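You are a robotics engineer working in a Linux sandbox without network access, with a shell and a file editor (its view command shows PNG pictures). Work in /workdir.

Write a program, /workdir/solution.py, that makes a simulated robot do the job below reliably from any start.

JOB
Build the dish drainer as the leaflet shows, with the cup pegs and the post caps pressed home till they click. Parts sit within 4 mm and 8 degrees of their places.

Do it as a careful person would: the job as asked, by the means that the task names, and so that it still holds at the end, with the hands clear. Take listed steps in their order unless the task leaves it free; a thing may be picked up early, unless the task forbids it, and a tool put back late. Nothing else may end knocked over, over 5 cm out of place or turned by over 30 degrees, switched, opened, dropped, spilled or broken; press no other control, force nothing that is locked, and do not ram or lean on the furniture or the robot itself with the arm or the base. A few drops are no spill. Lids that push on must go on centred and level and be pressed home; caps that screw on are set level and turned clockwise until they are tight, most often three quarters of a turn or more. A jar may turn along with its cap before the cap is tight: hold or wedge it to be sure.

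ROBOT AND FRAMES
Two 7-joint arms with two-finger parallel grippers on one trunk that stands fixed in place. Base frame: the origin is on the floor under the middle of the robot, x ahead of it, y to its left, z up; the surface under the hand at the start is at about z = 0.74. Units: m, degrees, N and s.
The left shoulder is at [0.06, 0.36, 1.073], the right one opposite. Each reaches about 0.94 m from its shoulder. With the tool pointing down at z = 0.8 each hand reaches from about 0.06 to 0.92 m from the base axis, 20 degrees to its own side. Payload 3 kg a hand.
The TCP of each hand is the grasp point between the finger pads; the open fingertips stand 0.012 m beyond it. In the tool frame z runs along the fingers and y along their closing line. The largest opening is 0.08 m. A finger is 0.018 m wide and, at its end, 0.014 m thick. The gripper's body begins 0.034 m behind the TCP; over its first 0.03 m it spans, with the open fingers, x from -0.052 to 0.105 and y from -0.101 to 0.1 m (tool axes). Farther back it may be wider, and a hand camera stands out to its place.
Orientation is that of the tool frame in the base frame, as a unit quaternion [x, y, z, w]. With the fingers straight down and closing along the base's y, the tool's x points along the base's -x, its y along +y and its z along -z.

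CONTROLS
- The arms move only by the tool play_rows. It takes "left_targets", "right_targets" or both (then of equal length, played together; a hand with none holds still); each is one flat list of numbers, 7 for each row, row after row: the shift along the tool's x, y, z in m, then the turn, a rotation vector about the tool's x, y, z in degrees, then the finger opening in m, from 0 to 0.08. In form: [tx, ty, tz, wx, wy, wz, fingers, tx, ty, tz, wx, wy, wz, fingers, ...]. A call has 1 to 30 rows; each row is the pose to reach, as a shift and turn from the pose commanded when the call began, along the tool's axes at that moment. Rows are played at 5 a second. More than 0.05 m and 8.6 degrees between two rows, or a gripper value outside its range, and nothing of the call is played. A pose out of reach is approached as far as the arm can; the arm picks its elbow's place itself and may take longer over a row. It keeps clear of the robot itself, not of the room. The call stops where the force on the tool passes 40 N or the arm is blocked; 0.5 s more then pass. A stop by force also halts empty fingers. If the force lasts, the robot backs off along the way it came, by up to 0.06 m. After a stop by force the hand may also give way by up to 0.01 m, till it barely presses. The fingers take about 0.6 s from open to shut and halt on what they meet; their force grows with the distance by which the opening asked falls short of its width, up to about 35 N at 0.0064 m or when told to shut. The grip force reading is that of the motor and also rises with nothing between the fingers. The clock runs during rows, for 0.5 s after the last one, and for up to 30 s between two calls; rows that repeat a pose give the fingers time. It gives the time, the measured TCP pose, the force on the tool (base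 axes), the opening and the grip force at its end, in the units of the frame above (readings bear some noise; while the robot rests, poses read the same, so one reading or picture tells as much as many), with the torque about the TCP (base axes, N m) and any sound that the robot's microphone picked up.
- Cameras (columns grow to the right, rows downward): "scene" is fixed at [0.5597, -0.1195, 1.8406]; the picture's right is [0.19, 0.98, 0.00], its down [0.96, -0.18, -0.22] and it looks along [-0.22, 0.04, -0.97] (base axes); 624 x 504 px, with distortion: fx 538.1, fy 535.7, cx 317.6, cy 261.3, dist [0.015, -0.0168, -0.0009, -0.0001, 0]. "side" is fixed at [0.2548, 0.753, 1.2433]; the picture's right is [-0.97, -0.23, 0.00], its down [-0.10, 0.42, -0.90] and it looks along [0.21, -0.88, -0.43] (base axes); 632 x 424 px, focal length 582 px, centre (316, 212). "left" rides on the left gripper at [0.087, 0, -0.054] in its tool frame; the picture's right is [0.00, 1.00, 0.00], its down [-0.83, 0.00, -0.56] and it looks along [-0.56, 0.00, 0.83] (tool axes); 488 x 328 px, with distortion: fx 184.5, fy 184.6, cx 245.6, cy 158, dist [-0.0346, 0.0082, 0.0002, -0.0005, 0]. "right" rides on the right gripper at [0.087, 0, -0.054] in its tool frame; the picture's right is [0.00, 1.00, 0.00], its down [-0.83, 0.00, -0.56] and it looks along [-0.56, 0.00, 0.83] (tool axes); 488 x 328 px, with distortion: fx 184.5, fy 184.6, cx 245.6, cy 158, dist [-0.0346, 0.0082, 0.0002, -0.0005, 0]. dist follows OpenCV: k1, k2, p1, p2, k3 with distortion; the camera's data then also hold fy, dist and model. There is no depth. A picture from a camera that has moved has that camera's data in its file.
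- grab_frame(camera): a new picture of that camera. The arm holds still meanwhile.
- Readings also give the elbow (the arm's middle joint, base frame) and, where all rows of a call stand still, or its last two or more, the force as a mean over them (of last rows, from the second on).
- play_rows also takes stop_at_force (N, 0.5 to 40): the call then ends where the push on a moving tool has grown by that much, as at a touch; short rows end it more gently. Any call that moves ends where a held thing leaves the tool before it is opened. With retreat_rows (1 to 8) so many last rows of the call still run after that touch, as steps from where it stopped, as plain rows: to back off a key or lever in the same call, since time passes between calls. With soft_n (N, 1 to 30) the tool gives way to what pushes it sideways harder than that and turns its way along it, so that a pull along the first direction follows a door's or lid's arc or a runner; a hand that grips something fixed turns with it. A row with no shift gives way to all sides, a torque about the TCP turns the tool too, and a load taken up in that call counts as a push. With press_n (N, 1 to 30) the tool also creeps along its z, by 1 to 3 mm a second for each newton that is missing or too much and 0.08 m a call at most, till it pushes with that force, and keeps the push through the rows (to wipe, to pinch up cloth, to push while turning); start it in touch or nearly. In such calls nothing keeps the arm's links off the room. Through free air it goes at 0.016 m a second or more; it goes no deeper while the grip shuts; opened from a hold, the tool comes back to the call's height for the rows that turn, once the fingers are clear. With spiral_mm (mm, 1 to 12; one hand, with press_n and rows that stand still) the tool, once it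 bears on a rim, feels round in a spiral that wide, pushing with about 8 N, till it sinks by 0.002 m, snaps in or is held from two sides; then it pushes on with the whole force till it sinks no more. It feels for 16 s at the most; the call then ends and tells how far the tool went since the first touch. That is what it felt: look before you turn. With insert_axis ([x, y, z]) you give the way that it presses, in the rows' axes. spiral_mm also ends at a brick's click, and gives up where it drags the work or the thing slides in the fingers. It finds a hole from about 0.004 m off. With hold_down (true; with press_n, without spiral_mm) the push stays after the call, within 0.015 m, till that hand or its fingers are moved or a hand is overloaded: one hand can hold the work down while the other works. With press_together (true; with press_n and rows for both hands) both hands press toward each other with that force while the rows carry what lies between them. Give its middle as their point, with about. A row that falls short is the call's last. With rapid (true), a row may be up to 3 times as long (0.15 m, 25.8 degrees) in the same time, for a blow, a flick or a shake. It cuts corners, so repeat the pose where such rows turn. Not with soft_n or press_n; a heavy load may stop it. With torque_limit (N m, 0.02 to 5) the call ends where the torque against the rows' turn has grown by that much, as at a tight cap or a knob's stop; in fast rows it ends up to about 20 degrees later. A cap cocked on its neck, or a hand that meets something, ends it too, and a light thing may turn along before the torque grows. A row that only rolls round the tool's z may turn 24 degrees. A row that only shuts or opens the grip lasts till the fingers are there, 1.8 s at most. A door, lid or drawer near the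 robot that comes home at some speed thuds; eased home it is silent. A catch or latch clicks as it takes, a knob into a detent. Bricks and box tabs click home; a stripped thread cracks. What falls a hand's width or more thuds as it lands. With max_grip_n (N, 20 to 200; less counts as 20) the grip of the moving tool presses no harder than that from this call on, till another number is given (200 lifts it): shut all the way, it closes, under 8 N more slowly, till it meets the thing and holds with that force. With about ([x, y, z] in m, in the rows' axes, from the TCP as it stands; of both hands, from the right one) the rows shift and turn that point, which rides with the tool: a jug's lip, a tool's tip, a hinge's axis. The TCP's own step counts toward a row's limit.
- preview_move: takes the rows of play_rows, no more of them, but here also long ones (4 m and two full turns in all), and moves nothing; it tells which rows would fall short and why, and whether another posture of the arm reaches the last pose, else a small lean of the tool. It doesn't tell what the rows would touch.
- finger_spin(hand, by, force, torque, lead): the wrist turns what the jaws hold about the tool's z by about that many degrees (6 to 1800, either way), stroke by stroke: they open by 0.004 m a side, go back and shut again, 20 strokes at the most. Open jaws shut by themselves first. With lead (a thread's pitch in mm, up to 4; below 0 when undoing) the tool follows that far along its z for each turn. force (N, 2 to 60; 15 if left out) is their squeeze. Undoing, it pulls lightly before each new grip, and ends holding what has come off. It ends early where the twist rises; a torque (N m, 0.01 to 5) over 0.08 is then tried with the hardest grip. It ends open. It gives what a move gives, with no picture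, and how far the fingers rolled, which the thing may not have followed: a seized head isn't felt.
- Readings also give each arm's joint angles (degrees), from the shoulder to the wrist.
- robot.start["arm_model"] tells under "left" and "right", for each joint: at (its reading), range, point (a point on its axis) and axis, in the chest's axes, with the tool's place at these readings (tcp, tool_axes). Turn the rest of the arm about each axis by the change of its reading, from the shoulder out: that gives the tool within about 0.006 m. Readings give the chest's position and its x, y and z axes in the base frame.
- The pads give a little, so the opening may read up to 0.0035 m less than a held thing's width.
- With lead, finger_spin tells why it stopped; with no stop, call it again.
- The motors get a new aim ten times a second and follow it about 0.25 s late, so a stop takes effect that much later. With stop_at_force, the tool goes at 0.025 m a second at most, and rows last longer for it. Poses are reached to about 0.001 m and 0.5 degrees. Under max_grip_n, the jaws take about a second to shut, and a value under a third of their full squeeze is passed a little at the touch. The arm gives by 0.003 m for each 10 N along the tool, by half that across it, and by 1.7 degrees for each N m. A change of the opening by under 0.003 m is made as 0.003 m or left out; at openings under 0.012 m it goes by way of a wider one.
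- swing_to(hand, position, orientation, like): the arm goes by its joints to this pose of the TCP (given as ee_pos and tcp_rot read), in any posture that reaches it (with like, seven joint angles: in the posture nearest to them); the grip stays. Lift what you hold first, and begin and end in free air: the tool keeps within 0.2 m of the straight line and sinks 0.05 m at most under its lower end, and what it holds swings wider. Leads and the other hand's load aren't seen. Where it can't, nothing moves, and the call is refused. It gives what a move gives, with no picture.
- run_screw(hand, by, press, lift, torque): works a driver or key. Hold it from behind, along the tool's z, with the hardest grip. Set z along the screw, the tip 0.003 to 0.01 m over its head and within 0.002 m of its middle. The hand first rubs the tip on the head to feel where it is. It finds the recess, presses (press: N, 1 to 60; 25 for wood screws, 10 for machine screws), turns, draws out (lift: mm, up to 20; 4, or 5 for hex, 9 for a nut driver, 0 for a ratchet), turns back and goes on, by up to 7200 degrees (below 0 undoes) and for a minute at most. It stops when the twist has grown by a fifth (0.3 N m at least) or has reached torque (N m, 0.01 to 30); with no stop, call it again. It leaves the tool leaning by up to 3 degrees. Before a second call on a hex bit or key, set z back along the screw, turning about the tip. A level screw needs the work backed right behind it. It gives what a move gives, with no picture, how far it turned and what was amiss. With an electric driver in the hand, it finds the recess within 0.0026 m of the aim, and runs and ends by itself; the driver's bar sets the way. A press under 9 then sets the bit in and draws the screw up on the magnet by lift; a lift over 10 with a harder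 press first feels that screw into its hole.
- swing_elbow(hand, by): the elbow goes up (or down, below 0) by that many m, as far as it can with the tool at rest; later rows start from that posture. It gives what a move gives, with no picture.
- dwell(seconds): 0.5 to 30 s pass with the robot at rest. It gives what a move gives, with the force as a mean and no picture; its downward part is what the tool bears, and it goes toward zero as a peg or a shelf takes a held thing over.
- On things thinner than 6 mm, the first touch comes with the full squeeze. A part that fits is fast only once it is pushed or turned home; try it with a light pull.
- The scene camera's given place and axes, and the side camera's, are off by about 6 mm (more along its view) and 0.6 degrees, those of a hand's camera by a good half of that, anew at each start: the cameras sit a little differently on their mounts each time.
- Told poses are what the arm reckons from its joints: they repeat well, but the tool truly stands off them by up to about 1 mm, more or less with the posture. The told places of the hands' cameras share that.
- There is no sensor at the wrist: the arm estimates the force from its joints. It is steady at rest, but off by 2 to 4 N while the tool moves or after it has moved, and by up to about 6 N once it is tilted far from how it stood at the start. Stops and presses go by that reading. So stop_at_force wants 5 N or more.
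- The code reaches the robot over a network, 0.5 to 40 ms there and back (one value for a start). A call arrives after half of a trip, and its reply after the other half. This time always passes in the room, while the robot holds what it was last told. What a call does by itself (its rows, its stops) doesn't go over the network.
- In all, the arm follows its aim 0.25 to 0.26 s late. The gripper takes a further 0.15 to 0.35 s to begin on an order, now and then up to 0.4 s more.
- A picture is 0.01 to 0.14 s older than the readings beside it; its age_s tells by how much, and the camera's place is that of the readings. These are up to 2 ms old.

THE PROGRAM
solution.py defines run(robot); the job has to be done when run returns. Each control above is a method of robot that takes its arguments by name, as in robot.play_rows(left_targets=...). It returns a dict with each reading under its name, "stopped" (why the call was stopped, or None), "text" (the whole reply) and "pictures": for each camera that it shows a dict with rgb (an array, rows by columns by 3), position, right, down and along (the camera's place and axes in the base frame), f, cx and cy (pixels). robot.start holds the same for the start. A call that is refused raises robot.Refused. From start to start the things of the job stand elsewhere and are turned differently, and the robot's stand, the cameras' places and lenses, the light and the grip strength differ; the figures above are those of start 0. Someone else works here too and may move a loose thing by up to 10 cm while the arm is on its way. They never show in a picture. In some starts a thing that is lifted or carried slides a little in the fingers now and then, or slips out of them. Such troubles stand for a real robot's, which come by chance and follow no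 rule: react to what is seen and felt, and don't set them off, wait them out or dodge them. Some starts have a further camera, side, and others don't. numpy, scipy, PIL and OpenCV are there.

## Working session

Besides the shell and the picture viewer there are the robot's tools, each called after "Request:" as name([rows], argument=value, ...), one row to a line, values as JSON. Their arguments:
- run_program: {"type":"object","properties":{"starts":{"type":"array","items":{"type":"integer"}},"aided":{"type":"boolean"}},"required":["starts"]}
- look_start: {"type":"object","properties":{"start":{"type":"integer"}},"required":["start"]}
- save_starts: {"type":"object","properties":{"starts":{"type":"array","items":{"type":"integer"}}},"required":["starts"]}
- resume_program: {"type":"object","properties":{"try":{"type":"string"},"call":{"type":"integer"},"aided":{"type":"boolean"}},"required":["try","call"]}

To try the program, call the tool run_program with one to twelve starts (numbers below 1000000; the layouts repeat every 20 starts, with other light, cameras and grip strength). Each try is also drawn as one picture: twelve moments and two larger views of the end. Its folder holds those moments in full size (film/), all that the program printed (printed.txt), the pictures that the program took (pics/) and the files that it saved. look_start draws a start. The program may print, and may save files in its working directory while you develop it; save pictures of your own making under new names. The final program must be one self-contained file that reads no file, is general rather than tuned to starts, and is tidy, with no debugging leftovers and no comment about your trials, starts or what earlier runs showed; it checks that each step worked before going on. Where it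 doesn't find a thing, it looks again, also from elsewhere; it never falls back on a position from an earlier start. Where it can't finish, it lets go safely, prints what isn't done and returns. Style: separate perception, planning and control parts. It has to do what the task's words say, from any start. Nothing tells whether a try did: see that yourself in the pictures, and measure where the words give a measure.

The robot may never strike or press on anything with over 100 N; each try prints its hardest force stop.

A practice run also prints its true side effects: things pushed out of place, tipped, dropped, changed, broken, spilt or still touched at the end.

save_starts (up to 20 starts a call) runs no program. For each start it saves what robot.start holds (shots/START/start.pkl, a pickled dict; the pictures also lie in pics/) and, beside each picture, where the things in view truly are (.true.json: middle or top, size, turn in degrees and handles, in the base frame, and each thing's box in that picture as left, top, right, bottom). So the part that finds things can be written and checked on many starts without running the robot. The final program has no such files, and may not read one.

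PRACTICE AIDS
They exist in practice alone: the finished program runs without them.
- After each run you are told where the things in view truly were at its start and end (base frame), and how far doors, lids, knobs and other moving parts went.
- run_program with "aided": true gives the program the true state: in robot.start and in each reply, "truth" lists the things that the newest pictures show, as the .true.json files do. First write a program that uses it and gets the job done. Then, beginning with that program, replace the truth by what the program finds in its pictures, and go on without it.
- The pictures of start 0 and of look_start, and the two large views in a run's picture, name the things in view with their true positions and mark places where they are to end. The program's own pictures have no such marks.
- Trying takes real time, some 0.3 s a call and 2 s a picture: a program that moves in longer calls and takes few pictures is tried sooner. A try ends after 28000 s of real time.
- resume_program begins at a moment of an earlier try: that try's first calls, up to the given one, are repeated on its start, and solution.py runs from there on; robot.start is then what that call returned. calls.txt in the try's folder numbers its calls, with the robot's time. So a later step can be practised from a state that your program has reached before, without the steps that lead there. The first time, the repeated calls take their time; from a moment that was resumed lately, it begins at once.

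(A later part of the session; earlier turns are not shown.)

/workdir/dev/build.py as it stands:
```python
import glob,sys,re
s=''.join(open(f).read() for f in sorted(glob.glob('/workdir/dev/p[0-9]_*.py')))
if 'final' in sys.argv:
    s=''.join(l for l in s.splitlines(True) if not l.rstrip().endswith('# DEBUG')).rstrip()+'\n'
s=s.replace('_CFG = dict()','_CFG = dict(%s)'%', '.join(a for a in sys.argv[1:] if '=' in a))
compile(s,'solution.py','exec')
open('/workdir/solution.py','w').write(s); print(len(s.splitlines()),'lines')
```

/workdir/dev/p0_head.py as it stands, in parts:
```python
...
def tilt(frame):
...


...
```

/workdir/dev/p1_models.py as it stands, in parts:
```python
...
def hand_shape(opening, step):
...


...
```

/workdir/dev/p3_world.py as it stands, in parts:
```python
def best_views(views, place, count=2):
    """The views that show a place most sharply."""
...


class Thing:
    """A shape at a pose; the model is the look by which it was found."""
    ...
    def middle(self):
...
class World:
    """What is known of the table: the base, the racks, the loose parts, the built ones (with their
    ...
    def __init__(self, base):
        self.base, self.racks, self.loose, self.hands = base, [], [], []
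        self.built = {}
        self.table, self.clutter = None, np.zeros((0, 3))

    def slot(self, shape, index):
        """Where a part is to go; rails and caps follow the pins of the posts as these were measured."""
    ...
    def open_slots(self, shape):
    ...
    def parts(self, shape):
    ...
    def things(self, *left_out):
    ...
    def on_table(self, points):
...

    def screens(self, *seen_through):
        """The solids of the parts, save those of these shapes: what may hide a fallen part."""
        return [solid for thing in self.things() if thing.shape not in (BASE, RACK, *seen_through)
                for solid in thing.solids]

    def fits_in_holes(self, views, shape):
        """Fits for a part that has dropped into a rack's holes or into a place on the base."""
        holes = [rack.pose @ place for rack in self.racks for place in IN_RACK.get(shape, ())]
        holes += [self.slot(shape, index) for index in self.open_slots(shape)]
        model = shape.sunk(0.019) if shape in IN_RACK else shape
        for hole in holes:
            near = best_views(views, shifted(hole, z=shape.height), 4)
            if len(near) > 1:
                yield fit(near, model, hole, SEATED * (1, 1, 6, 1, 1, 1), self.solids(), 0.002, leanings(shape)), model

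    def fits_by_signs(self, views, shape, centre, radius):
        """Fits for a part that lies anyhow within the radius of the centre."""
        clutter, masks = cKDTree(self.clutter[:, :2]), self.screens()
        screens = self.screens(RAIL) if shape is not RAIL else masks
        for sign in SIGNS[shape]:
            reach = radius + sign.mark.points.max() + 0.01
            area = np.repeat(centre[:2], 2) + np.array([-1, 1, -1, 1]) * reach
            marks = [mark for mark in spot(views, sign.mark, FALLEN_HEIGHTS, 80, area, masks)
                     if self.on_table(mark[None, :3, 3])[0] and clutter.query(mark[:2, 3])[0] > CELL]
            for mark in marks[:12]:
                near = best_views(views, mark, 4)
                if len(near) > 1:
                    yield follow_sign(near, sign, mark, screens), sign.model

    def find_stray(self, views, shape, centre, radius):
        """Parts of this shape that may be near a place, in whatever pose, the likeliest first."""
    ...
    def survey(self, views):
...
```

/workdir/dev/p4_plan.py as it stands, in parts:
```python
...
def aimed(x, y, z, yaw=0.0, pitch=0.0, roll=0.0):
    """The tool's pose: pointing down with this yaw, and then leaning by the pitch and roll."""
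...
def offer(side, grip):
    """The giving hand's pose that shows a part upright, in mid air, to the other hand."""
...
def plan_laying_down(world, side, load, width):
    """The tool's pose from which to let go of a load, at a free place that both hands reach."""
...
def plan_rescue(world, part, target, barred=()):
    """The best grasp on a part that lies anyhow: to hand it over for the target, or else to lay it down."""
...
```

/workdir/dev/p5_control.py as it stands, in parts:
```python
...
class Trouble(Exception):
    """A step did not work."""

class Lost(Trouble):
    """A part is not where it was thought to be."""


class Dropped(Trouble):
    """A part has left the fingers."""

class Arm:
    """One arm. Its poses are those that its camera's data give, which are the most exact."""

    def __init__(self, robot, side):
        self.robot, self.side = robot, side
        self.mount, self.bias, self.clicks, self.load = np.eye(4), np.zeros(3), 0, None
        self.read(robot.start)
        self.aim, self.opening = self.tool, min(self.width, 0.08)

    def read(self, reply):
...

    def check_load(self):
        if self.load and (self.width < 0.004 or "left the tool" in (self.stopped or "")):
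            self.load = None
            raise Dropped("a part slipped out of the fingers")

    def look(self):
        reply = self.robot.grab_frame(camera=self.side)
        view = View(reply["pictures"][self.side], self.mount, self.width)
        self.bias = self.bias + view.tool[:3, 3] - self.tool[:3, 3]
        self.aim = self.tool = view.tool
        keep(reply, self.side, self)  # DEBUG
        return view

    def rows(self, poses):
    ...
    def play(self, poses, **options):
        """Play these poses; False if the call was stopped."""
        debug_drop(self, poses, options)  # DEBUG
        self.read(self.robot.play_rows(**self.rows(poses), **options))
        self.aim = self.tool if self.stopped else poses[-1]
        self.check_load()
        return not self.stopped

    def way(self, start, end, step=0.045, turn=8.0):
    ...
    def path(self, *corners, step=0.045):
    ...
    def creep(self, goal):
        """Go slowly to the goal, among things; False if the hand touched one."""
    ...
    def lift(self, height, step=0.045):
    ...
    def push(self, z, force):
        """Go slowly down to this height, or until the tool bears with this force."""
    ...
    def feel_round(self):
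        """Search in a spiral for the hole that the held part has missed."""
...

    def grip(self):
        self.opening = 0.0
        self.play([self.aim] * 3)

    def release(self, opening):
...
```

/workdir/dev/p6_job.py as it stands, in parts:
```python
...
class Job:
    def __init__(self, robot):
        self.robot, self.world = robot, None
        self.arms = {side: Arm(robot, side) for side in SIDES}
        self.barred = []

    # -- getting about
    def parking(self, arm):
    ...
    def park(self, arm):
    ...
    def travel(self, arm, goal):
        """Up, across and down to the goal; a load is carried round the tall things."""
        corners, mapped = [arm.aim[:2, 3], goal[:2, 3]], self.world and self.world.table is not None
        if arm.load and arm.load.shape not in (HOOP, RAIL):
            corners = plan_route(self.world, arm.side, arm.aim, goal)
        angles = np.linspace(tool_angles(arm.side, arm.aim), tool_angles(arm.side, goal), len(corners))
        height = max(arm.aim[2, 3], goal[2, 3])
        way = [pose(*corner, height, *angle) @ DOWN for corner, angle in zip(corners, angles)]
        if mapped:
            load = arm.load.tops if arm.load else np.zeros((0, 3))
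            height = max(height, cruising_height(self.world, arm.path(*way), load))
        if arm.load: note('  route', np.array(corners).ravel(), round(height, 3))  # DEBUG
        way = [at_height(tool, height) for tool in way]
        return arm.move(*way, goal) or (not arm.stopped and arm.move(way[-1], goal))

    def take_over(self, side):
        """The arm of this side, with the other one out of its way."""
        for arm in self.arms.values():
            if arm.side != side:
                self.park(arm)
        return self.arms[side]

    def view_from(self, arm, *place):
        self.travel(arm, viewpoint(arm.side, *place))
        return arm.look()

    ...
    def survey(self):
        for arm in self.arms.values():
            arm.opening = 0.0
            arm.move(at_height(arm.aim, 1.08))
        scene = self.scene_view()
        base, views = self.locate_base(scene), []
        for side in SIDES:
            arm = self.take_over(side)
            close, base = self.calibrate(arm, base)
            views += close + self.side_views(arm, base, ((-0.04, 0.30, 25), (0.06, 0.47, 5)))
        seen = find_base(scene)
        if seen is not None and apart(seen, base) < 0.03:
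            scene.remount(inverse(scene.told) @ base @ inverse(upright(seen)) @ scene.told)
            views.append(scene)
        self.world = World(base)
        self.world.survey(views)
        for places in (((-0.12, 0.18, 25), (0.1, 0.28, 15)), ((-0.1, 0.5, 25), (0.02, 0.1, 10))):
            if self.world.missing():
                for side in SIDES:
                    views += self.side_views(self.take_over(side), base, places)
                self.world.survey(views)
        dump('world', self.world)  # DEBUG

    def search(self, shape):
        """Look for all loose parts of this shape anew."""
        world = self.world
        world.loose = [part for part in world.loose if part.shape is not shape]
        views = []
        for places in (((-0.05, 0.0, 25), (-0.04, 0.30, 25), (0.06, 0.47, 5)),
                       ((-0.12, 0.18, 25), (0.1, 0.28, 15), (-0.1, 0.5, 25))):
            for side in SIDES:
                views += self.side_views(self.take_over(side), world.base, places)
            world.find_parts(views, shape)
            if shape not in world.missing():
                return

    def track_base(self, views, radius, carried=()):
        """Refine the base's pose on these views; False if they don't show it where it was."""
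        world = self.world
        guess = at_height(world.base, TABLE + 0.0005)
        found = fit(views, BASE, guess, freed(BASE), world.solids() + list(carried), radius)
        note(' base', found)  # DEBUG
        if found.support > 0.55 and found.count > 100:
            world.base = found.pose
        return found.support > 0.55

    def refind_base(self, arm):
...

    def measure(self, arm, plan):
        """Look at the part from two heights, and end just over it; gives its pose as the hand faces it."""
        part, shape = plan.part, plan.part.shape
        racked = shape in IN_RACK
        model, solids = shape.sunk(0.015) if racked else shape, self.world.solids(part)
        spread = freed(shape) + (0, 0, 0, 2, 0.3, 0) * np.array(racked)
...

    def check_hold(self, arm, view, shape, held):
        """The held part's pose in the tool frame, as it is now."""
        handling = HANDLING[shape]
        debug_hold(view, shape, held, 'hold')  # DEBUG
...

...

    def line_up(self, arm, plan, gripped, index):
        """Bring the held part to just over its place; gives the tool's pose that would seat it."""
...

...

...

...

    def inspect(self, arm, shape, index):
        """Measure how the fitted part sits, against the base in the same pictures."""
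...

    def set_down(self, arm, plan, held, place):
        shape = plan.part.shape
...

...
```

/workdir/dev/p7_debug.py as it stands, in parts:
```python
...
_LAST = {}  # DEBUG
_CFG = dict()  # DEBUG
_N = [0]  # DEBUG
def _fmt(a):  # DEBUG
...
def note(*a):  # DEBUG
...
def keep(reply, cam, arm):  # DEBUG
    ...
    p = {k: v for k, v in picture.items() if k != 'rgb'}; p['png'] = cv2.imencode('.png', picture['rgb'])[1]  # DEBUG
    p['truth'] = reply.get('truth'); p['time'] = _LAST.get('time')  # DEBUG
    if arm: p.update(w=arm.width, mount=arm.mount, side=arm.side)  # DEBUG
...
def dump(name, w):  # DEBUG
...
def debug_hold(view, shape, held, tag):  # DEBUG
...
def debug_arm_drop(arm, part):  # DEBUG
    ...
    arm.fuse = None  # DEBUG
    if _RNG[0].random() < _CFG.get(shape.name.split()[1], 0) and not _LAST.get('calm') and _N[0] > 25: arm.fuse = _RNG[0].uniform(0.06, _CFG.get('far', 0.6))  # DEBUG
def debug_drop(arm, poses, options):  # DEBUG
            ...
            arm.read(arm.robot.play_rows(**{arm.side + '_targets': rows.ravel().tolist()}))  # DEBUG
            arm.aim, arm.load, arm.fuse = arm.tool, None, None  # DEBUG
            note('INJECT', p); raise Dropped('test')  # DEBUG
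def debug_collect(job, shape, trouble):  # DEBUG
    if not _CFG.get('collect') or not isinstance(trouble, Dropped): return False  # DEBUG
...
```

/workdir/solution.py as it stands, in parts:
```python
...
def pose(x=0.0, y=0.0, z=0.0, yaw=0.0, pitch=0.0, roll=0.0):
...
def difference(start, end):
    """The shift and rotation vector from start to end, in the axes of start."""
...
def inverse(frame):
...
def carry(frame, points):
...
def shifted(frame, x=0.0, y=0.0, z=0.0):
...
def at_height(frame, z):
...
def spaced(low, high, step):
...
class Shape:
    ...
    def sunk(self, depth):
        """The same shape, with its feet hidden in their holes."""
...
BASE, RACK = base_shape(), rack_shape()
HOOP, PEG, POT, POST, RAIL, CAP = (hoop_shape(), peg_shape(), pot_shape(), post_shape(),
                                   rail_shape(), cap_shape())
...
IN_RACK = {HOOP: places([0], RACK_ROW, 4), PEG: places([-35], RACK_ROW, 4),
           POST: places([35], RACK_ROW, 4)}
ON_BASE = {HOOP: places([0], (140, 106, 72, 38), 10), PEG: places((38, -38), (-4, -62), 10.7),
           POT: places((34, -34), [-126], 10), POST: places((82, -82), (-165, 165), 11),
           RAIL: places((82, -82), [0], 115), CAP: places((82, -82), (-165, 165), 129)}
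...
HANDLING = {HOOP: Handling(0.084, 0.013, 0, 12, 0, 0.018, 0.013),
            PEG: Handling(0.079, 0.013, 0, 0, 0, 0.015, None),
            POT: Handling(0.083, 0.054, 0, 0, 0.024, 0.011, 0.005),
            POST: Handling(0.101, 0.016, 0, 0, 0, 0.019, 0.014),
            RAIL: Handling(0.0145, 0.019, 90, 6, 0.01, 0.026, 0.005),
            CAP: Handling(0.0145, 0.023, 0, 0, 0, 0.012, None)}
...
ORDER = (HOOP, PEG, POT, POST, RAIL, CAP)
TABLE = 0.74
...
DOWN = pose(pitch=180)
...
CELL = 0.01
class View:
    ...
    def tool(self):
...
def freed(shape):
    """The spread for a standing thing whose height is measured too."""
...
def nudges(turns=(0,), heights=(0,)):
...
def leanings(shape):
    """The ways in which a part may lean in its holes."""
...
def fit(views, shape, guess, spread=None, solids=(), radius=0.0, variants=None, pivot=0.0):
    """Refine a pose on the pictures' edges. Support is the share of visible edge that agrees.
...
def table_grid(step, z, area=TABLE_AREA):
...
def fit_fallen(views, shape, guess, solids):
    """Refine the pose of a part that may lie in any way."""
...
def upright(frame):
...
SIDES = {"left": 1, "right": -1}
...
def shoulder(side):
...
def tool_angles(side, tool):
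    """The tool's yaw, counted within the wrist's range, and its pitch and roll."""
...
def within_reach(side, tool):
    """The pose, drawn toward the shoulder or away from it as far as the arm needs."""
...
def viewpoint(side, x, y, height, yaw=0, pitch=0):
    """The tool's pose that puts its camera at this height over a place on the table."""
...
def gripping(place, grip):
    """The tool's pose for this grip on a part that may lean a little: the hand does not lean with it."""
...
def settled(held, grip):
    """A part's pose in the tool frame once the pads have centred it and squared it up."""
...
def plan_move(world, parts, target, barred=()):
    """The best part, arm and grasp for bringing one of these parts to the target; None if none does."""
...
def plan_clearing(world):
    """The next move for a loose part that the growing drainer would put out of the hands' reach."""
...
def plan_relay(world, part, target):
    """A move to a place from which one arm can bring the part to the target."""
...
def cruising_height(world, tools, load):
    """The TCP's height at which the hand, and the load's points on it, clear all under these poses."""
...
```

```bash
cd /workdir; python3 - <<'EOF'
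def sub(f,a,b):
    s=open(f).read(); assert s.count(a)>=1,(f,a); open(f,'w').write(s.replace(a,b,1))
def between(f,a,b,new):
    s=open(f).read(); i=s.index(a); j=s.index(b,i) if b else len(s); open(f,'w').write(s[:i]+new+s[j:])
f='dev/p5_control.py'
between(f,'class Lost','class Arm','''class Missed(Trouble):
    """A part has left the fingers, or is not where it was thought to be."""

    def __init__(self, shape, point):
        super().__init__(f"a {shape.name} has gone astray")
        self.shape, self.point = shape, point


''')
between(f,'    def check_load','    def look','''    def check_load(self):
        if self.load and (self.width < 0.003 or "left the tool" in (self.stopped or "")):
            shape, self.load = self.load.shape, None
            note('SLIP', shape.name, self.tool)  # DEBUG
            raise Missed(shape, self.tool[:3, 3])

''')
sub(f,'''        self.read(self.robot.play_rows(**self.rows(poses), **options))
''','''        try:
            self.read(self.robot.play_rows(**self.rows(poses), **options))
        except self.robot.Refused as refusal:
            raise Trouble(f"a move was refused: {refusal}") from refusal
''')
sub(f,'''    def grip(self):
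        self.opening = 0.0
        self.play([self.aim] * 3)
''','''    def grip(self, width):
        """Shut the fingers; False, with the fingers open again, if what they meet is not this wide."""
        opening, self.opening = self.opening, 0.0
        self.play([self.aim] * 3)
        note(' grip', self.width, self.force)  # DEBUG
        holds = abs(self.width + 0.001 - width) < 0.003
        if not holds:
            self.release(opening)
        return holds
''')
f='dev/p6_job.py'
sub(f,"        self.barred = []\n","        self.barred, self.missed = [], []\n")
between(f,'''        way = [pose(*corner, height''','        if arm.load: note','''        way = [aimed(*corner, height, *angle) for corner, angle in zip(corners, angles)]
        if mapped:
            height = max(height, cruising_height(self.world, arm.path(*way), arm.load))
''')
sub(f,"        corners, mapped = [arm.aim[:2, 3], goal[:2, 3]], self.world and self.world.table is not None\n","        corners = [arm.aim[:2, 3], goal[:2, 3]]\n")
sub(f,"        if mapped:\n","        if self.world:\n")
sub(f,'''    def take_over(self, side):''','''    def over_all(self, arm, tool):
        """The pose, raised if need be to clear what lies under it."""
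        return at_height(tool, max(tool[2, 3], cruising_height(self.world, [tool], arm.load))) if self.world else tool

    def take_over(self, side):''')
sub(f,"self.travel(arm, viewpoint(arm.side, *place))","self.travel(arm, self.over_all(arm, viewpoint(arm.side, *place)))")
between(f,"        self.world = World(base)\n","        for places in (((-0.12","""        self.world = World(base)
        self.world.survey(views)
""")
between(f,'    def search(self, shape):','    def track_base','''    def look_round(self, point, height, spread):
        """Views of a point from several sides, by the arm that is nearer to it."""
        x, y = point[:2]
        arm = self.take_over(min(SIDES, key=lambda side: np.linalg.norm((point - shoulder(side))[:2])))
        arm.opening = 0.0
        return [self.view_from(arm, x + dx * spread, y + dy * spread, height, 0, 15)
                for dx, dy in ((-0.3, 0), (-1.2, 0.8), (0.1, 1), (0.1, -1), (-1.2, -0.8))]

    def examine(self, part):
        """The part as close views show it, or None if they show none."""
        height = part.middle[2] - TABLE + (0.26 if part.shape is RAIL else 0.16)
        views = self.look_round(part.middle, height, 0.12 if part.shape is RAIL else 0.06)
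        self.world.refresh(views, part.middle)
        strays = self.world.find_stray(views, part.shape, part.middle, 0.05)
        return strays[0] if strays else None

    def hunt(self, shape, point):
        """Search for a part, first round a point and then all over the table."""
        world = self.world
        zones = [zone for zone in table_grid(0.3, TABLE, (0.42, 0.5, -0.52, 0.5))[0] if world.on_table(zone[None])[0]]
        for zone in [point, *sorted(zones, key=lambda other: np.linalg.norm(other - point))]:
            note('HUNT', shape.name, zone)  # DEBUG
            dump('d%03d' % _N[0], world)  # DEBUG
            views = self.look_round(zone, 0.33, 0.12)
            world.refresh(views, zone)
            for guess in world.find_stray(views, shape, zone, 0.24)[:3]:
                part = self.examine(guess)
                if part:
                    note('FOUND', shape.name, part.middle, round(tilt(part.pose)), debug_truth(part))  # DEBUG
                    world.loose.append(part)
                    return

''')
between(f,'    def measure(self, arm, plan):','    def check_hold','''    def measure(self, arm, plan, giver):
        """Look at the part from two heights, and end just over it; gives its pose as the hand faces it."""
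        part, shape = plan.part, plan.part.shape
        racked = shape in IN_RACK
        model, solids = shape.sunk(0.015) if racked else shape, self.world.solids(part)
        spread, variants = freed(shape) + (0, 0, 0, 2, 0.3, 0) * np.array(racked), leanings(shape)
        place = upright(part.pose) @ pose(yaw=plan.take.turn)
        if giver:
            pads = inverse(place) @ giver.tool
            spread = freed(shape) + (0, 0, 0.002, 3, 3, 0)
            variants = [pads @ pose(pitch=swing) @ inverse(pads) for swing in spaced(-12, 12, 2)]
        top = place[2, 3] + shape.height
        over = at_height(place @ plan.grip, max(top + 0.15, TABLE + 0.21))
        views = []
        if shape is RAIL or giver:
            aside = place[:3, 1] if shape is RAIL else over[:3, 1]
            self.travel(arm, within_reach(arm.side, shifted(over, *(0.11 * aside))))
            views.append(arm.look())
        if not self.travel(arm, over):
            self.bar(arm, place @ plan.grip)
        views.insert(0, arm.look())
        first = fit(views, model, place, spread, solids, 0.012, variants)
        note(' high', first, difference(upright(first.pose), first.pose)[3:5])  # DEBUG
        if first.support < 0.5:
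            self.lose(part)
        if not arm.creep(at_height(gripping(first.pose, plan.grip), top + 0.035)):
            self.bar(arm, place @ plan.grip)
        low = arm.look()
        second = fit([low], model, first.pose, None, solids, 0.003)
        both = fit([low] + views, model, first.pose, spread, solids)
        note(' low', second, both, difference(upright(both.pose), both.pose)[3:5])  # DEBUG
        if min(second.support, both.support) < 0.45:
            self.lose(part)
        part.pose = both.pose @ pose(yaw=-plan.take.turn)
        return both.pose

    def bar(self, arm, tool):
        self.barred.append((arm.side, tool))
        raise Trouble("the hand did not get to its place")

    def lose(self, part):
        if part not in self.world.loose:
            raise Trouble(f"a {part.shape.name} could not be handed over")
        self.world.loose.remove(part)
        raise Missed(part.shape, part.middle)

    def take(self, arm, plan, giver=None):
        """Grip a standing part and draw it clear of its place, or of the giver's fingers."""
        part, shape = plan.part, plan.part.shape
        arm.opening = plan.take.opening
        place = self.measure(arm, plan, giver)
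        goal = gripping(place, plan.grip)
        arm.move(at_height(goal, arm.aim[2, 3]))
        if not arm.move(goal, step=0.005, stop_at_force=7):
            self.bar(arm, goal)
        if not arm.grip(HANDLING[shape].width):
            self.lose(part)
        if giver:
            giver.release(giver.width + 0.016)
            giver.move(giver.aim @ pose(z=-0.06), step=0.01)
        else:
            self.world.loose.remove(part)
        view = arm.look()
        arm.load = Thing(shape, settled(inverse(view.tool) @ place, plan.grip))
        debug_arm_drop(arm, plan.part)  # DEBUG
        debug_hold(view, shape, arm.load.pose, 'grip')  # DEBUG
        arm.lift(0.03, step=0.015)

    def pick_up(self, arm, grasp):
        """Grip a part that lies anyhow, and lift it clear."""
        part, views = grasp.part, []
        arm.opening = grasp.opening
        for rise, aside in ((0.1, 0.04), (0.1, -0.04), (0, 0)):
            ready = part.pose @ grasp.grip @ pose(z=-0.03)
            if rise:
                there = self.travel(arm, self.over_all(arm, shifted(ready @ pose(y=aside), z=rise)))
            else:
                there = arm.move(at_height(ready, arm.aim[2, 3])) and arm.creep(ready)
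            if not there:
                self.bar(arm, part.pose @ grasp.grip)
            views.insert(0, arm.look())
            found = fit_fallen(views, part.model, part.pose, self.world.screens(part))
            note(' lying', found, difference(part.pose @ grasp.grip, found.pose @ grasp.grip) * [1e3, 1e3, 1e3, 1, 1, 1])  # DEBUG
            if found.support < 0.35 and found.count > 40:
                self.lose(part)
            part.pose = found.pose
        goal = part.pose @ grasp.grip
        arm.move(goal @ pose(z=-0.03), step=0.005)
        if not arm.move(goal, step=0.004, stop_at_force=7):
            short = difference(arm.tool, goal)[2]
            note(' touch', round(short * 1e3, 1))  # DEBUG
            arm.move(arm.tool @ pose(z=-0.0007 if short < 0.0025 else -0.03), step=0.005)
            if short >= 0.0025:
                self.bar(arm, goal)
        if not arm.grip(grasp.width):
            arm.move(goal @ pose(z=-0.03), step=0.005)
            self.barred.append((arm.side, goal))
            self.lose(part)
        self.world.loose.remove(part)
        arm.load = Thing(part.shape, inverse(arm.tool) @ part.pose)
        arm.look()  # DEBUG
        if not arm.move(shifted(arm.aim, z=0.05), step=0.005, stop_at_force=12):
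            arm.move(goal, step=0.005, stop_at_force=7)
            arm.release(grasp.opening)
            self.barred.append((arm.side, goal))
            raise Missed(part.shape, part.middle)

''')
between(f,'    def line_up(self','    def inspect','''    def line_up(self, arm, plan, index):
        """Bring the held part to just over its place; gives the tool's pose that would seat it."""
        shape, world = plan.part.shape, self.world
        entry, held, views = HANDLING[shape].entry, arm.load.pose, []

        def goal(rise):
            return shifted(world.slot(shape, index) @ pose(yaw=plan.put.turn) @ inverse(held), z=rise)

        if not self.travel(arm, at_height(goal(0), max(goal(0.08)[2, 3], TABLE + 0.23))):
            self.bar(arm, goal(0))
        for radius in (0.008, 0):
            views.insert(0, arm.look())
            held = self.check_hold(arm, views[0])
            if shape is not RAIL and not self.track_base(views, radius, Thing(shape, arm.tool @ held).solids):
                self.refind_base(arm)
                return None
            arm.creep(goal(entry + 0.02) if radius else at_height(goal(0), arm.aim[2, 3]))
        return goal(0)

    def seat(self, arm, plan, index, feel):
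        """Try once to bring the held part home."""
        shape = plan.part.shape
        handling, clicks = HANDLING[shape], arm.clicks
        seated = self.line_up(arm, plan, index)
        if seated is None:
            return False
        home = seated[2, 3]
        arm.push(home - 0.012, 10 if handling.margin else 20)
        if feel and arm.tool[2, 3] > home + handling.entry / 2:
            arm.feel_round()
            arm.push(home - 0.012, 10 if handling.margin else 20)
        note(' seated', round((arm.tool[2, 3] - home) * 1e3, 1), arm.clicks - clicks, (arm.tool[:2, 3] - seated[:2, 3]) * 1e3)  # DEBUG
        if handling.margin is None:
            if arm.clicks == clicks and arm.tool[2, 3] < home + handling.entry / 2:
                arm.push(home - 0.02, 33)
            return arm.clicks > clicks
        view = arm.look()
        error = difference(self.world.slot(shape, index) @ pose(yaw=plan.put.turn),
                           view.tool @ self.check_hold(arm, view))
        note(' error', error * [1e3, 1e3, 1e3, 1, 1, 1])  # DEBUG
        return error[2] < handling.margin and np.linalg.norm(error[:2]) < 0.005

    def put(self, arm, plan, index):
        shape = plan.part.shape
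        for attempt in range(4):
            if self.seat(arm, plan, index, attempt > 0):
                arm.release(plan.put.opening)
                arm.lift(shape.height - HANDLING[shape].height + 0.04)
                self.inspect(arm, shape, index)
                return
            arm.lift(0.04, step=0.01)
        raise Trouble(f"a {shape.name} does not go home")

''')
sub(f,'''    def check_hold(self, arm, view, shape, held):
        """The held part's pose in the tool frame, as it is now."""
''','''    def check_hold(self, arm, view):
        """The held part's pose in the tool frame, as it is now."""
        shape, held = arm.load.shape, arm.load.pose
''')
between(f,'    def set_down(self',None,'''    def set_down(self, arm, goal, opening):
        """Lower the load to the table, let go and rise clear of it."""
        height = arm.load.shape.height
        self.travel(arm, self.over_all(arm, shifted(goal, z=0.1)))
        arm.look()  # DEBUG
        arm.creep(shifted(goal, z=0.02))
        arm.push(goal[2, 3] - 0.002, 6)
        arm.release(opening)
        arm.look()  # DEBUG
        arm.lift(height + 0.03, step=0.015)

    def lay_down(self, arm):
        """Let go of the load at a free place, where it is to be looked for again."""
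        load = arm.load
        goal = plan_laying_down(self.world, arm.side, load, arm.width)
        if goal is None:
            raise Trouble(f"there is no room to lay a {load.shape.name} down")
        note('LAY', load.shape.name, goal, tool_angles(arm.side, goal), round(tilt(goal @ load.pose)))  # DEBUG
        self.set_down(arm, goal, arm.width + 0.016)
        self.missed.append((load.shape, carry(goal, load.middle)))

    # -- the steps

    def set_aside(self, plan, place):
        note('ASIDE', plan.part.shape.name, 0, plan.side, plan.part.pose, place, plan.take, plan.put)  # DEBUG
        arm = self.take_over(plan.side)
        self.take(arm, plan)
        self.set_down(arm, place @ pose(yaw=plan.put.turn) @ inverse(arm.load.pose), plan.put.opening)
        self.world.loose.append(Thing(plan.part.shape, place))

    def check_base(self, arm):
        x, y = self.world.base[:2, 3]
        if not self.track_base([self.view_from(arm, x - 0.05, y + dy, 0.27) for dy in (-0.06, 0.06)], 0.008):
            self.refind_base(arm)

    def install(self, plan, index):
        note('INSTALL', plan.part.shape.name, index, plan.side, round(plan.cost, 1), plan.part.pose, 'lean', round(tool_angles('left', plan.grip)[1]), plan.take, plan.put)  # DEBUG
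        arm = self.take_over(plan.side)
        if plan.part.shape is RAIL:
            self.check_base(arm)
        self.take(arm, plan)
        self.put(arm, plan, index)

    def hand_over(self, giver, index):
        """Hold the load upright for the other hand, which takes it from above and fits it."""
        world, shape, taker = self.world, giver.load.shape, self.arms[OTHER[giver.side]]
        if not self.travel(giver, self.over_all(giver, offer(giver.side, inverse(giver.load.pose)))):
            raise Trouble(f"a {shape.name} could not be handed over")
        world.hands = [Thing(hand_shape(giver.width, 0.008), giver.tool)]
        part = Thing(shape, giver.tool @ giver.load.pose)
        plan = plan_move(world, [part], world.slot(shape, index), self.barred, [taker.side])
        if plan is None:
            raise Trouble(f"a {shape.name} could not be handed over")
        note('INSTALL', shape.name, index, plan.side, round(plan.cost, 1), plan.part.pose, 'lean', round(tool_angles('left', plan.grip)[1]), plan.take, plan.put)  # DEBUG
        if shape is RAIL:
            self.check_base(taker)
        self.take(taker, plan, giver)
        world.hands = []
        giver.move(self.parking(giver))
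        self.put(taker, plan, index)

    def rescue(self, grasp, index):
        note('RESCUE', grasp.part.shape.name, index, grasp.side, round(grasp.cost, 1), grasp.handed, grasp.grip[:3, 3] * 1e3, tool_angles(grasp.side, grasp.part.pose @ grasp.grip), grasp.opening)  # DEBUG
        arm = self.take_over(grasp.side)
        self.pick_up(arm, grasp)
        if grasp.handed:
            self.hand_over(arm, index)
        else:
            self.lay_down(arm)

    def step(self, shape):
        """Do the next thing toward fitting a part of this shape."""
        world = self.world
        if self.missed:
            return self.hunt(*self.missed.pop())
        if not world.parts(shape):
            self.hunt(shape, world.base[:3, 3])
        move = plan_clearing(world)
        if move:
            return self.set_aside(*move)
        index = world.open_slots(shape)[0]
        target, standing = world.slot(shape, index), [part for part in world.parts(shape) if not part.fallen]
        for part in world.parts(shape):
            grasp = part.fallen and plan_rescue(world, part, target, self.barred)
            if grasp:
                return self.rescue(grasp, index)
        plan = standing and plan_move(world, standing, target, self.barred)
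        if plan:
            return self.install(plan, index)
        for part in standing if shape not in IN_RACK else ():
            move = plan_relay(world, part, target)
            if move:
                return self.set_aside(*move)
        for part in standing:
            grasp = plan_rescue(world, part, target, self.barred)
            if grasp:
                return self.rescue(grasp, index)
        raise Trouble(f"no {shape.name} can be reached" if world.parts(shape) else f"no {shape.name} was found")

    def withdraw(self):
        """Bring both hands clear, and empty."""
        for arm in sorted(self.arms.values(), key=lambda arm: (arm.load is not None, tilt(arm.aim @ DOWN))):
            try:
                if arm.load:
                    self.world.hands = []
                    self.lay_down(arm)
                self.park(arm)
            except Missed as missed:
                self.missed.append((missed.shape, missed.point))
        if self.world:
            self.world.hands = []

    def build(self):
        self.survey()
        for shape in ORDER:
            for _ in range(len(ON_BASE[shape]) + 16):
                if not self.world.open_slots(shape):
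                    break
                try:
                    self.step(shape)
                except Trouble as trouble:
                    note('TROUBLE', trouble)  # DEBUG
                    if isinstance(trouble, Missed):
                        self.missed.append((trouble.shape, trouble.point))
                    self.withdraw()
            if self.world.open_slots(shape):
                raise Trouble(f"{len(self.world.open_slots(shape))} {shape.name}(s) could not be fitted")


def run(robot):
    job = Job(robot)
    try:
        job.build()
    except Trouble as trouble:
        print("Not done:", trouble)
    job.withdraw()
''')
f='dev/p3_world.py'
between(f,'    def screens(self','    def fits_in_holes','''    def screens(self, *left_out):
        """The solids of the parts, which may hide a fallen one."""
        return [solid for thing in self.things(*left_out) if thing.shape not in (BASE, RACK) for solid in thing.solids]

    def refresh(self, views, centre):
        """Follow the parts on the table near a place, which a falling part may have shifted."""
        for part in self.loose:
            if part.shape.mark and not part.fallen and np.linalg.norm((part.middle - centre)[:2]) < 0.25:
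                variants = nudges((-4, -2, 0, 2, 4)) if part.shape is RAIL else nudges()
                near = best_views(views, part.pose, 3)
                found = fit(near, part.shape, part.pose, None, self.solids(part), 0.015, variants)
                if found.support > 0.65 and found.count > 40:
                    part.pose = found.pose

''')
sub(f,"screens = self.screens(RAIL) if shape is not RAIL else masks","screens = self.screens(*self.parts(RAIL)) if shape is not RAIL else masks")
sub(f,"self.table, self.clutter = None, np.zeros((0, 3))","self.table, self.clutter = np.ones(table_grid(CELL, 0).shape[:2], bool), np.zeros((0, 3))")
f='dev/p7_debug.py'
sub(f,"note('INJECT', p); raise Dropped('test')","note('INJECT', p); raise Missed(shape, arm.tool[:3, 3])")
sub(f,"            arm.aim, arm.load, arm.fuse = arm.tool, None, None","            shape, arm.aim, arm.load, arm.fuse = arm.load.shape, arm.tool, None, None; _LAST['n'] = _LAST.get('n', 0) + 1")
sub(f,"and not _LAST.get('calm')","and _LAST.get('n', 0) < _CFG.get('most', 99)")
sub(f,"p['truth'] = reply.get('truth');","p['truth'] = reply.get('truth'); _LAST['truth'] = _LAST.get('truth', [])[-4:] + [p['truth'] or []];")
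between(f,'def debug_collect',None,'''def debug_truth(part):  # DEBUG
    ts = [t for ts in _LAST.get('truth', []) for t in ts if t['name'] == part.shape.name]  # DEBUG
    t = min(ts, key=lambda t: np.linalg.norm(part.middle - t['centre']), default=None)  # DEBUG
    return t and 'true %s %s' % (_fmt((part.middle - t['centre']) * 1e3), t.get('tilt'))  # DEBUG
''')
EOF
python3 dev/build.py; python3 -m pyflakes solution.py 2>/dev/null | head; grep -n "TROUBLE\|SLIP\|left the tool" runs/012_start{3,6,8,10}/log.txt | cut -c1-200
```

```text
2050 lines
runs/012_start3/log.txt:17:019    ! right [] stopped in row 4 (right hand): the held thing left the tool (0.3901 -0.0546 0.7836 -93.7) [-1 0.2 -1.2]
runs/012_start3/log.txt:18:019 TROUBLE Dropped a part slipped out of the fingers
runs/012_start3/log.txt:175:112    ! left [heard: thud] stopped in row 7 (left hand): the held thing left the tool (0.5400 0.0757 1.0102 139.0) [1.7 1.6 0.6]
runs/012_start3/log.txt:176:112 TROUBLE Dropped a part slipped out of the fingers
runs/012_start3/log.txt:179:113 TROUBLE Lost 
runs/012_start3/log.txt:204:129 TROUBLE Trouble no corner post was found
runs/012_start3/log.txt:205:129 TROUBLE Trouble no corner post was found
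runs/012_start3/log.txt:206:129 TROUBLE Trouble no corner post was found
runs/012_start3/log.txt:207:129 TROUBLE Trouble no corner post was found
runs/012_start6/log.txt:23:023    ! right [] stopped in row 4 (right hand): the held thing left the tool (0.5164 -0.3519 0.8589 -179.7) [1 -2.1 0]
runs/012_start6/log.txt:24:023 TROUBLE Dropped a part slipped out of the fingers
runs/012_start6/log.txt:123:081    ! left [] stopped in row 11 (left hand): the held thing left the tool (0.4482 -0.1870 0.8843 163.6) [-0.5 -0.8 0.3]
runs/012_start6/log.txt:124:081 TROUBLE Dropped a part slipped out of the fingers
runs/012_start6/log.txt:127:083 TROUBLE Lost 
runs/012_start6/log.txt:128:084 TROUBLE Trouble no cup peg was found
runs/012_start6/log.txt:129:084 TROUBLE Trouble no cup peg was found
runs/012_start6/log.txt:130:084 TROUBLE Trouble no cup peg was found
runs/012_start6/log.txt:131:084 TROUBLE Trouble no cup peg was found
runs/012_start8/log.txt:213:140    ! right [] stopped in row 3 (right hand): the held thing left the tool (0.3821 -0.1084 0.8891 -91.8) [1.9 -1.3 -1.7]
runs/012_start8/log.txt:214:140 TROUBLE Dropped a part slipped out of the fingers
runs/012_start8/log.txt:265:176    ! left [heard: thud] stopped in row 20 (left hand): the held thing left the tool (0.5715 0.1857 1.0898 166.7) [0.9 1.6 0.1]
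runs/012_start8/log.txt:266:176 TROUBLE Dropped a part slipped out of the fingers
runs/012_start8/log.txt:269:177 TROUBLE Lost 
runs/012_start8/log.txt:271:184 TROUBLE Trouble no post cap can be reached
runs/012_start8/log.txt:272:184 TROUBLE Trouble no post cap can be reached
runs/012_start8/log.txt:273:184 TROUBLE Trouble no post cap can be reached
runs/012_start8/log.txt:274:184 TROUBLE Trouble no post cap can be reached
runs/012_start10/log.txt:76:055    ! right [heard: thud] stopped in row 12 (right hand): the held thing left the tool (0.5513 -0.2003 0.9707 -176.9) [-0.1 0.1 0.5]
runs/012_start10/log.txt:77:055 TROUBLE Dropped a part slipped out of the fingers
runs/012_start10/log.txt:80:057 TROUBLE Lost 
runs/012_start10/log.txt:81:058 TROUBLE Trouble no plate hoop was found
runs/012_start10/log.txt:82:058 TROUBLE Trouble no plate hoop was found
runs/012_start10/log.txt:83:058 TROUBLE Trouble no plate hoop was found
runs/012_start10/log.txt:84:058 TROUBLE Trouble no plate hoop was found
runs/012_start10/log.txt:85:058 TROUBLE Trouble no plate hoop was found
```

Request:
run_program(starts=[3,6,10], aided=true)

```text
start 3: the program ran to its end; ended at 1039 s after 430 calls; force stops 0; side effects: none; picture: runs/017_start3/film.png
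truly, at the start (base frame, m): drainer base middle [0.535, -0.078, 0.755], turned -92.0 degrees; plate hoop middle [0.566, -0.301, 0.791], turned -90.0 degrees; corner post middle [0.586, 0.319, 0.809], turned -90.0 degrees; plate hoop middle [0.566, -0.347, 0.791], turned -90.0 degrees; corner post middle [0.586, 0.273, 0.809], turned -90.0 degrees; plate hoop middle [0.566, -0.393, 0.791], turned -90.0 degrees; corner post middle [0.586, 0.227, 0.809], turned -90.0 degrees; plate hoop middle [0.566, -0.439, 0.791], turned -90.0 degrees; corner post middle [0.586, 0.181, 0.809], turned -90.0 degrees; cutlery pot middle [0.418, -0.371, 0.79], turned -70.0 degrees; side rail middle [0.331, -0.141, 0.747], turned -89.0 degrees; cutlery pot middle [0.408, -0.451, 0.79], turned -4.0 degrees; side rail middle [0.39, -0.053, 0.747], turned -94.0 degrees; cup peg middle [0.516, 0.319, 0.792], turned -90.0 degrees; post cap middle [0.441, 0.169, 0.749], turned 51.0 degrees; cup peg middle [0.516, 0.273, 0.792], turned -90.0 degrees
truly, at the end (base frame, m): drainer base middle [0.535, -0.078, 0.755], turned -92.0 degrees; plate hoop middle [0.539, 0.028, 0.797], turned -92.0 degrees; corner post middle [0.586, 0.319, 0.809], turned -90.0 degrees; plate hoop middle [0.541, 0.065, 0.797], turned -92.0 degrees; corner post middle [0.586, 0.273, 0.809], turned -90.0 degrees; plate hoop middle [0.783, -0.355, 0.745], turned -169.0 degrees; corner post middle [0.586, 0.227, 0.809], turned -90.0 degrees; plate hoop middle [0.538, -0.006, 0.797], turned -92.0 degrees; corner post middle [0.586, 0.181, 0.809], turned -90.0 degrees; cutlery pot middle [0.418, -0.371, 0.79], turned -70.0 degrees; side rail middle [0.331, -0.141, 0.747], turned -89.0 degrees; cutlery pot middle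 [0.408, -0.451, 0.79], turned -4.0 degrees; side rail middle [0.38, -0.053, 0.747], turned -94.0 degrees; cup peg middle [0.516, 0.319, 0.792], turned -90.0 degrees; post cap middle [0.441, 0.169, 0.749], turned 51.0 degrees; cup peg middle [0.516, 0.273, 0.792], turned -90.0 degrees
Not done: 1 plate hoop(s) could not be fitted

start 6: the program ran to its end; ended at 839 s after 458 calls; force stops 0; side effects: none; picture: runs/017_start6/film.png
truly, at the start (base frame, m): drainer base middle [0.487, -0.127, 0.755], turned -92.0 degrees; plate hoop middle [0.516, -0.351, 0.791], turned -90.0 degrees; corner post middle [0.536, 0.269, 0.809], turned -90.0 degrees; plate hoop middle [0.516, -0.397, 0.791], turned -90.0 degrees; corner post middle [0.536, 0.223, 0.809], turned -90.0 degrees; plate hoop middle [0.516, -0.443, 0.791], turned -90.0 degrees; corner post middle [0.536, 0.177, 0.809], turned -90.0 degrees; plate hoop middle [0.516, -0.489, 0.791], turned -90.0 degrees; corner post middle [0.536, 0.131, 0.809], turned -90.0 degrees; cutlery pot middle [0.309, -0.422, 0.79], turned 168.0 degrees; side rail middle [0.285, -0.133, 0.747], turned -86.0 degrees; cutlery pot middle [0.353, -0.523, 0.79], turned -119.0 degrees; side rail middle [0.347, -0.086, 0.747], turned -88.0 degrees; cup peg middle [0.466, 0.269, 0.792], turned -90.0 degrees; post cap middle [0.362, 0.304, 0.749], turned 38.0 degrees; cup peg middle [0.466, 0.223, 0.792], turned -90.0 degrees
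truly, at the end (base frame, m): drainer base middle [0.487, -0.127, 0.755], turned -92.0 degrees; plate hoop middle [0.491, 0.013, 0.797], turned -91.0 degrees; corner post middle [0.335, 0.131, 0.748], turned 97.0 degrees; plate hoop middle [0.49, -0.021, 0.797], turned -92.0 degrees; corner post middle [0.536, 0.223, 0.809], turned -90.0 degrees; plate hoop middle [0.489, -0.053, 0.797], turned -92.0 degrees; corner post middle [0.536, 0.177, 0.809], turned -90.0 degrees; plate hoop middle [0.489, -0.087, 0.797], turned -92.0 degrees; corner post middle [0.565, -0.294, 0.816], turned -151.0 degrees; cutlery pot middle [0.45, -0.252, 0.8], turned 47.0 degrees; side rail middle [0.285, -0.133, 0.747], turned -86.0 degrees; cutlery pot middle [0.518, -0.254, 0.8], turned -91.0 degrees; side rail middle [0.332, -0.087, 0.747], turned -87.0 degrees; cup peg middle [0.526, -0.132, 0.799], turned -107.0 degrees; post cap middle [0.362, 0.304, 0.749], turned 38.0 degrees; cup peg middle [0.45, -0.13, 0.799], turned -107.0 degrees
Not done: 3 corner post(s) could not be fitted

start 10: the program ran to its end; ended at 1445 s after 710 calls; force stops 4, the hardest at 45 N; side effects: none; picture: runs/017_start10/film.png
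truly, at the start (base frame, m): drainer base middle [0.551, -0.16, 0.755], turned -86.0 degrees; plate hoop middle [0.566, -0.401, 0.791], turned -90.0 degrees; corner post middle [0.586, 0.219, 0.809], turned -90.0 degrees; plate hoop middle [0.566, -0.447, 0.791], turned -90.0 degrees; corner post middle [0.586, 0.173, 0.809], turned -90.0 degrees; plate hoop middle [0.566, -0.493, 0.791], turned -90.0 degrees; corner post middle [0.586, 0.127, 0.809], turned -90.0 degrees; plate hoop middle [0.566, -0.539, 0.791], turned -90.0 degrees; corner post middle [0.586, 0.081, 0.809], turned -90.0 degrees; cutlery pot middle [0.393, -0.445, 0.79], turned -44.0 degrees; side rail middle [0.365, -0.169, 0.747], turned -90.0 degrees; cutlery pot middle [0.363, -0.568, 0.79], turned 151.0 degrees; side rail middle [0.403, -0.16, 0.747], turned -90.0 degrees; cup peg middle [0.516, 0.219, 0.792], turned -90.0 degrees; post cap middle [0.317, -0.097, 0.749], turned 142.0 degrees; cup peg middle [0.516, 0.173, 0.792], turned -90.0 degrees
truly, at the end (base frame, m): drainer base middle [0.551, -0.16, 0.755], turned -86.0 degrees; plate hoop middle [0.542, -0.019, 0.797], turned -86.0 degrees; corner post middle [0.586, 0.219, 0.809], turned -90.0 degrees; plate hoop middle [0.544, -0.055, 0.797], turned -86.0 degrees; corner post middle [0.586, 0.173, 0.809], turned -90.0 degrees; plate hoop middle [0.546, -0.09, 0.797], turned -86.0 degrees; corner post middle [0.586, 0.127, 0.809], turned -90.0 degrees; plate hoop middle [0.548, -0.123, 0.797], turned -86.0 degrees; corner post middle [0.586, 0.081, 0.809], turned -90.0 degrees; cutlery pot middle [0.393, -0.445, 0.79], turned -44.0 degrees; side rail middle [0.364, -0.169, 0.747], turned -90.0 degrees; cutlery pot middle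 [0.363, -0.568, 0.79], turned 151.0 degrees; side rail middle [0.323, -0.16, 0.747], turned -90.0 degrees; cup peg middle [0.59, -0.162, 0.799], turned -113.0 degrees; post cap middle [0.317, 0.042, 0.749], turned -173.0 degrees; cup peg middle [0.414, -0.177, 0.748], turned -172.0 degrees
Not done: 3 cup peg(s) could not be fitted
```

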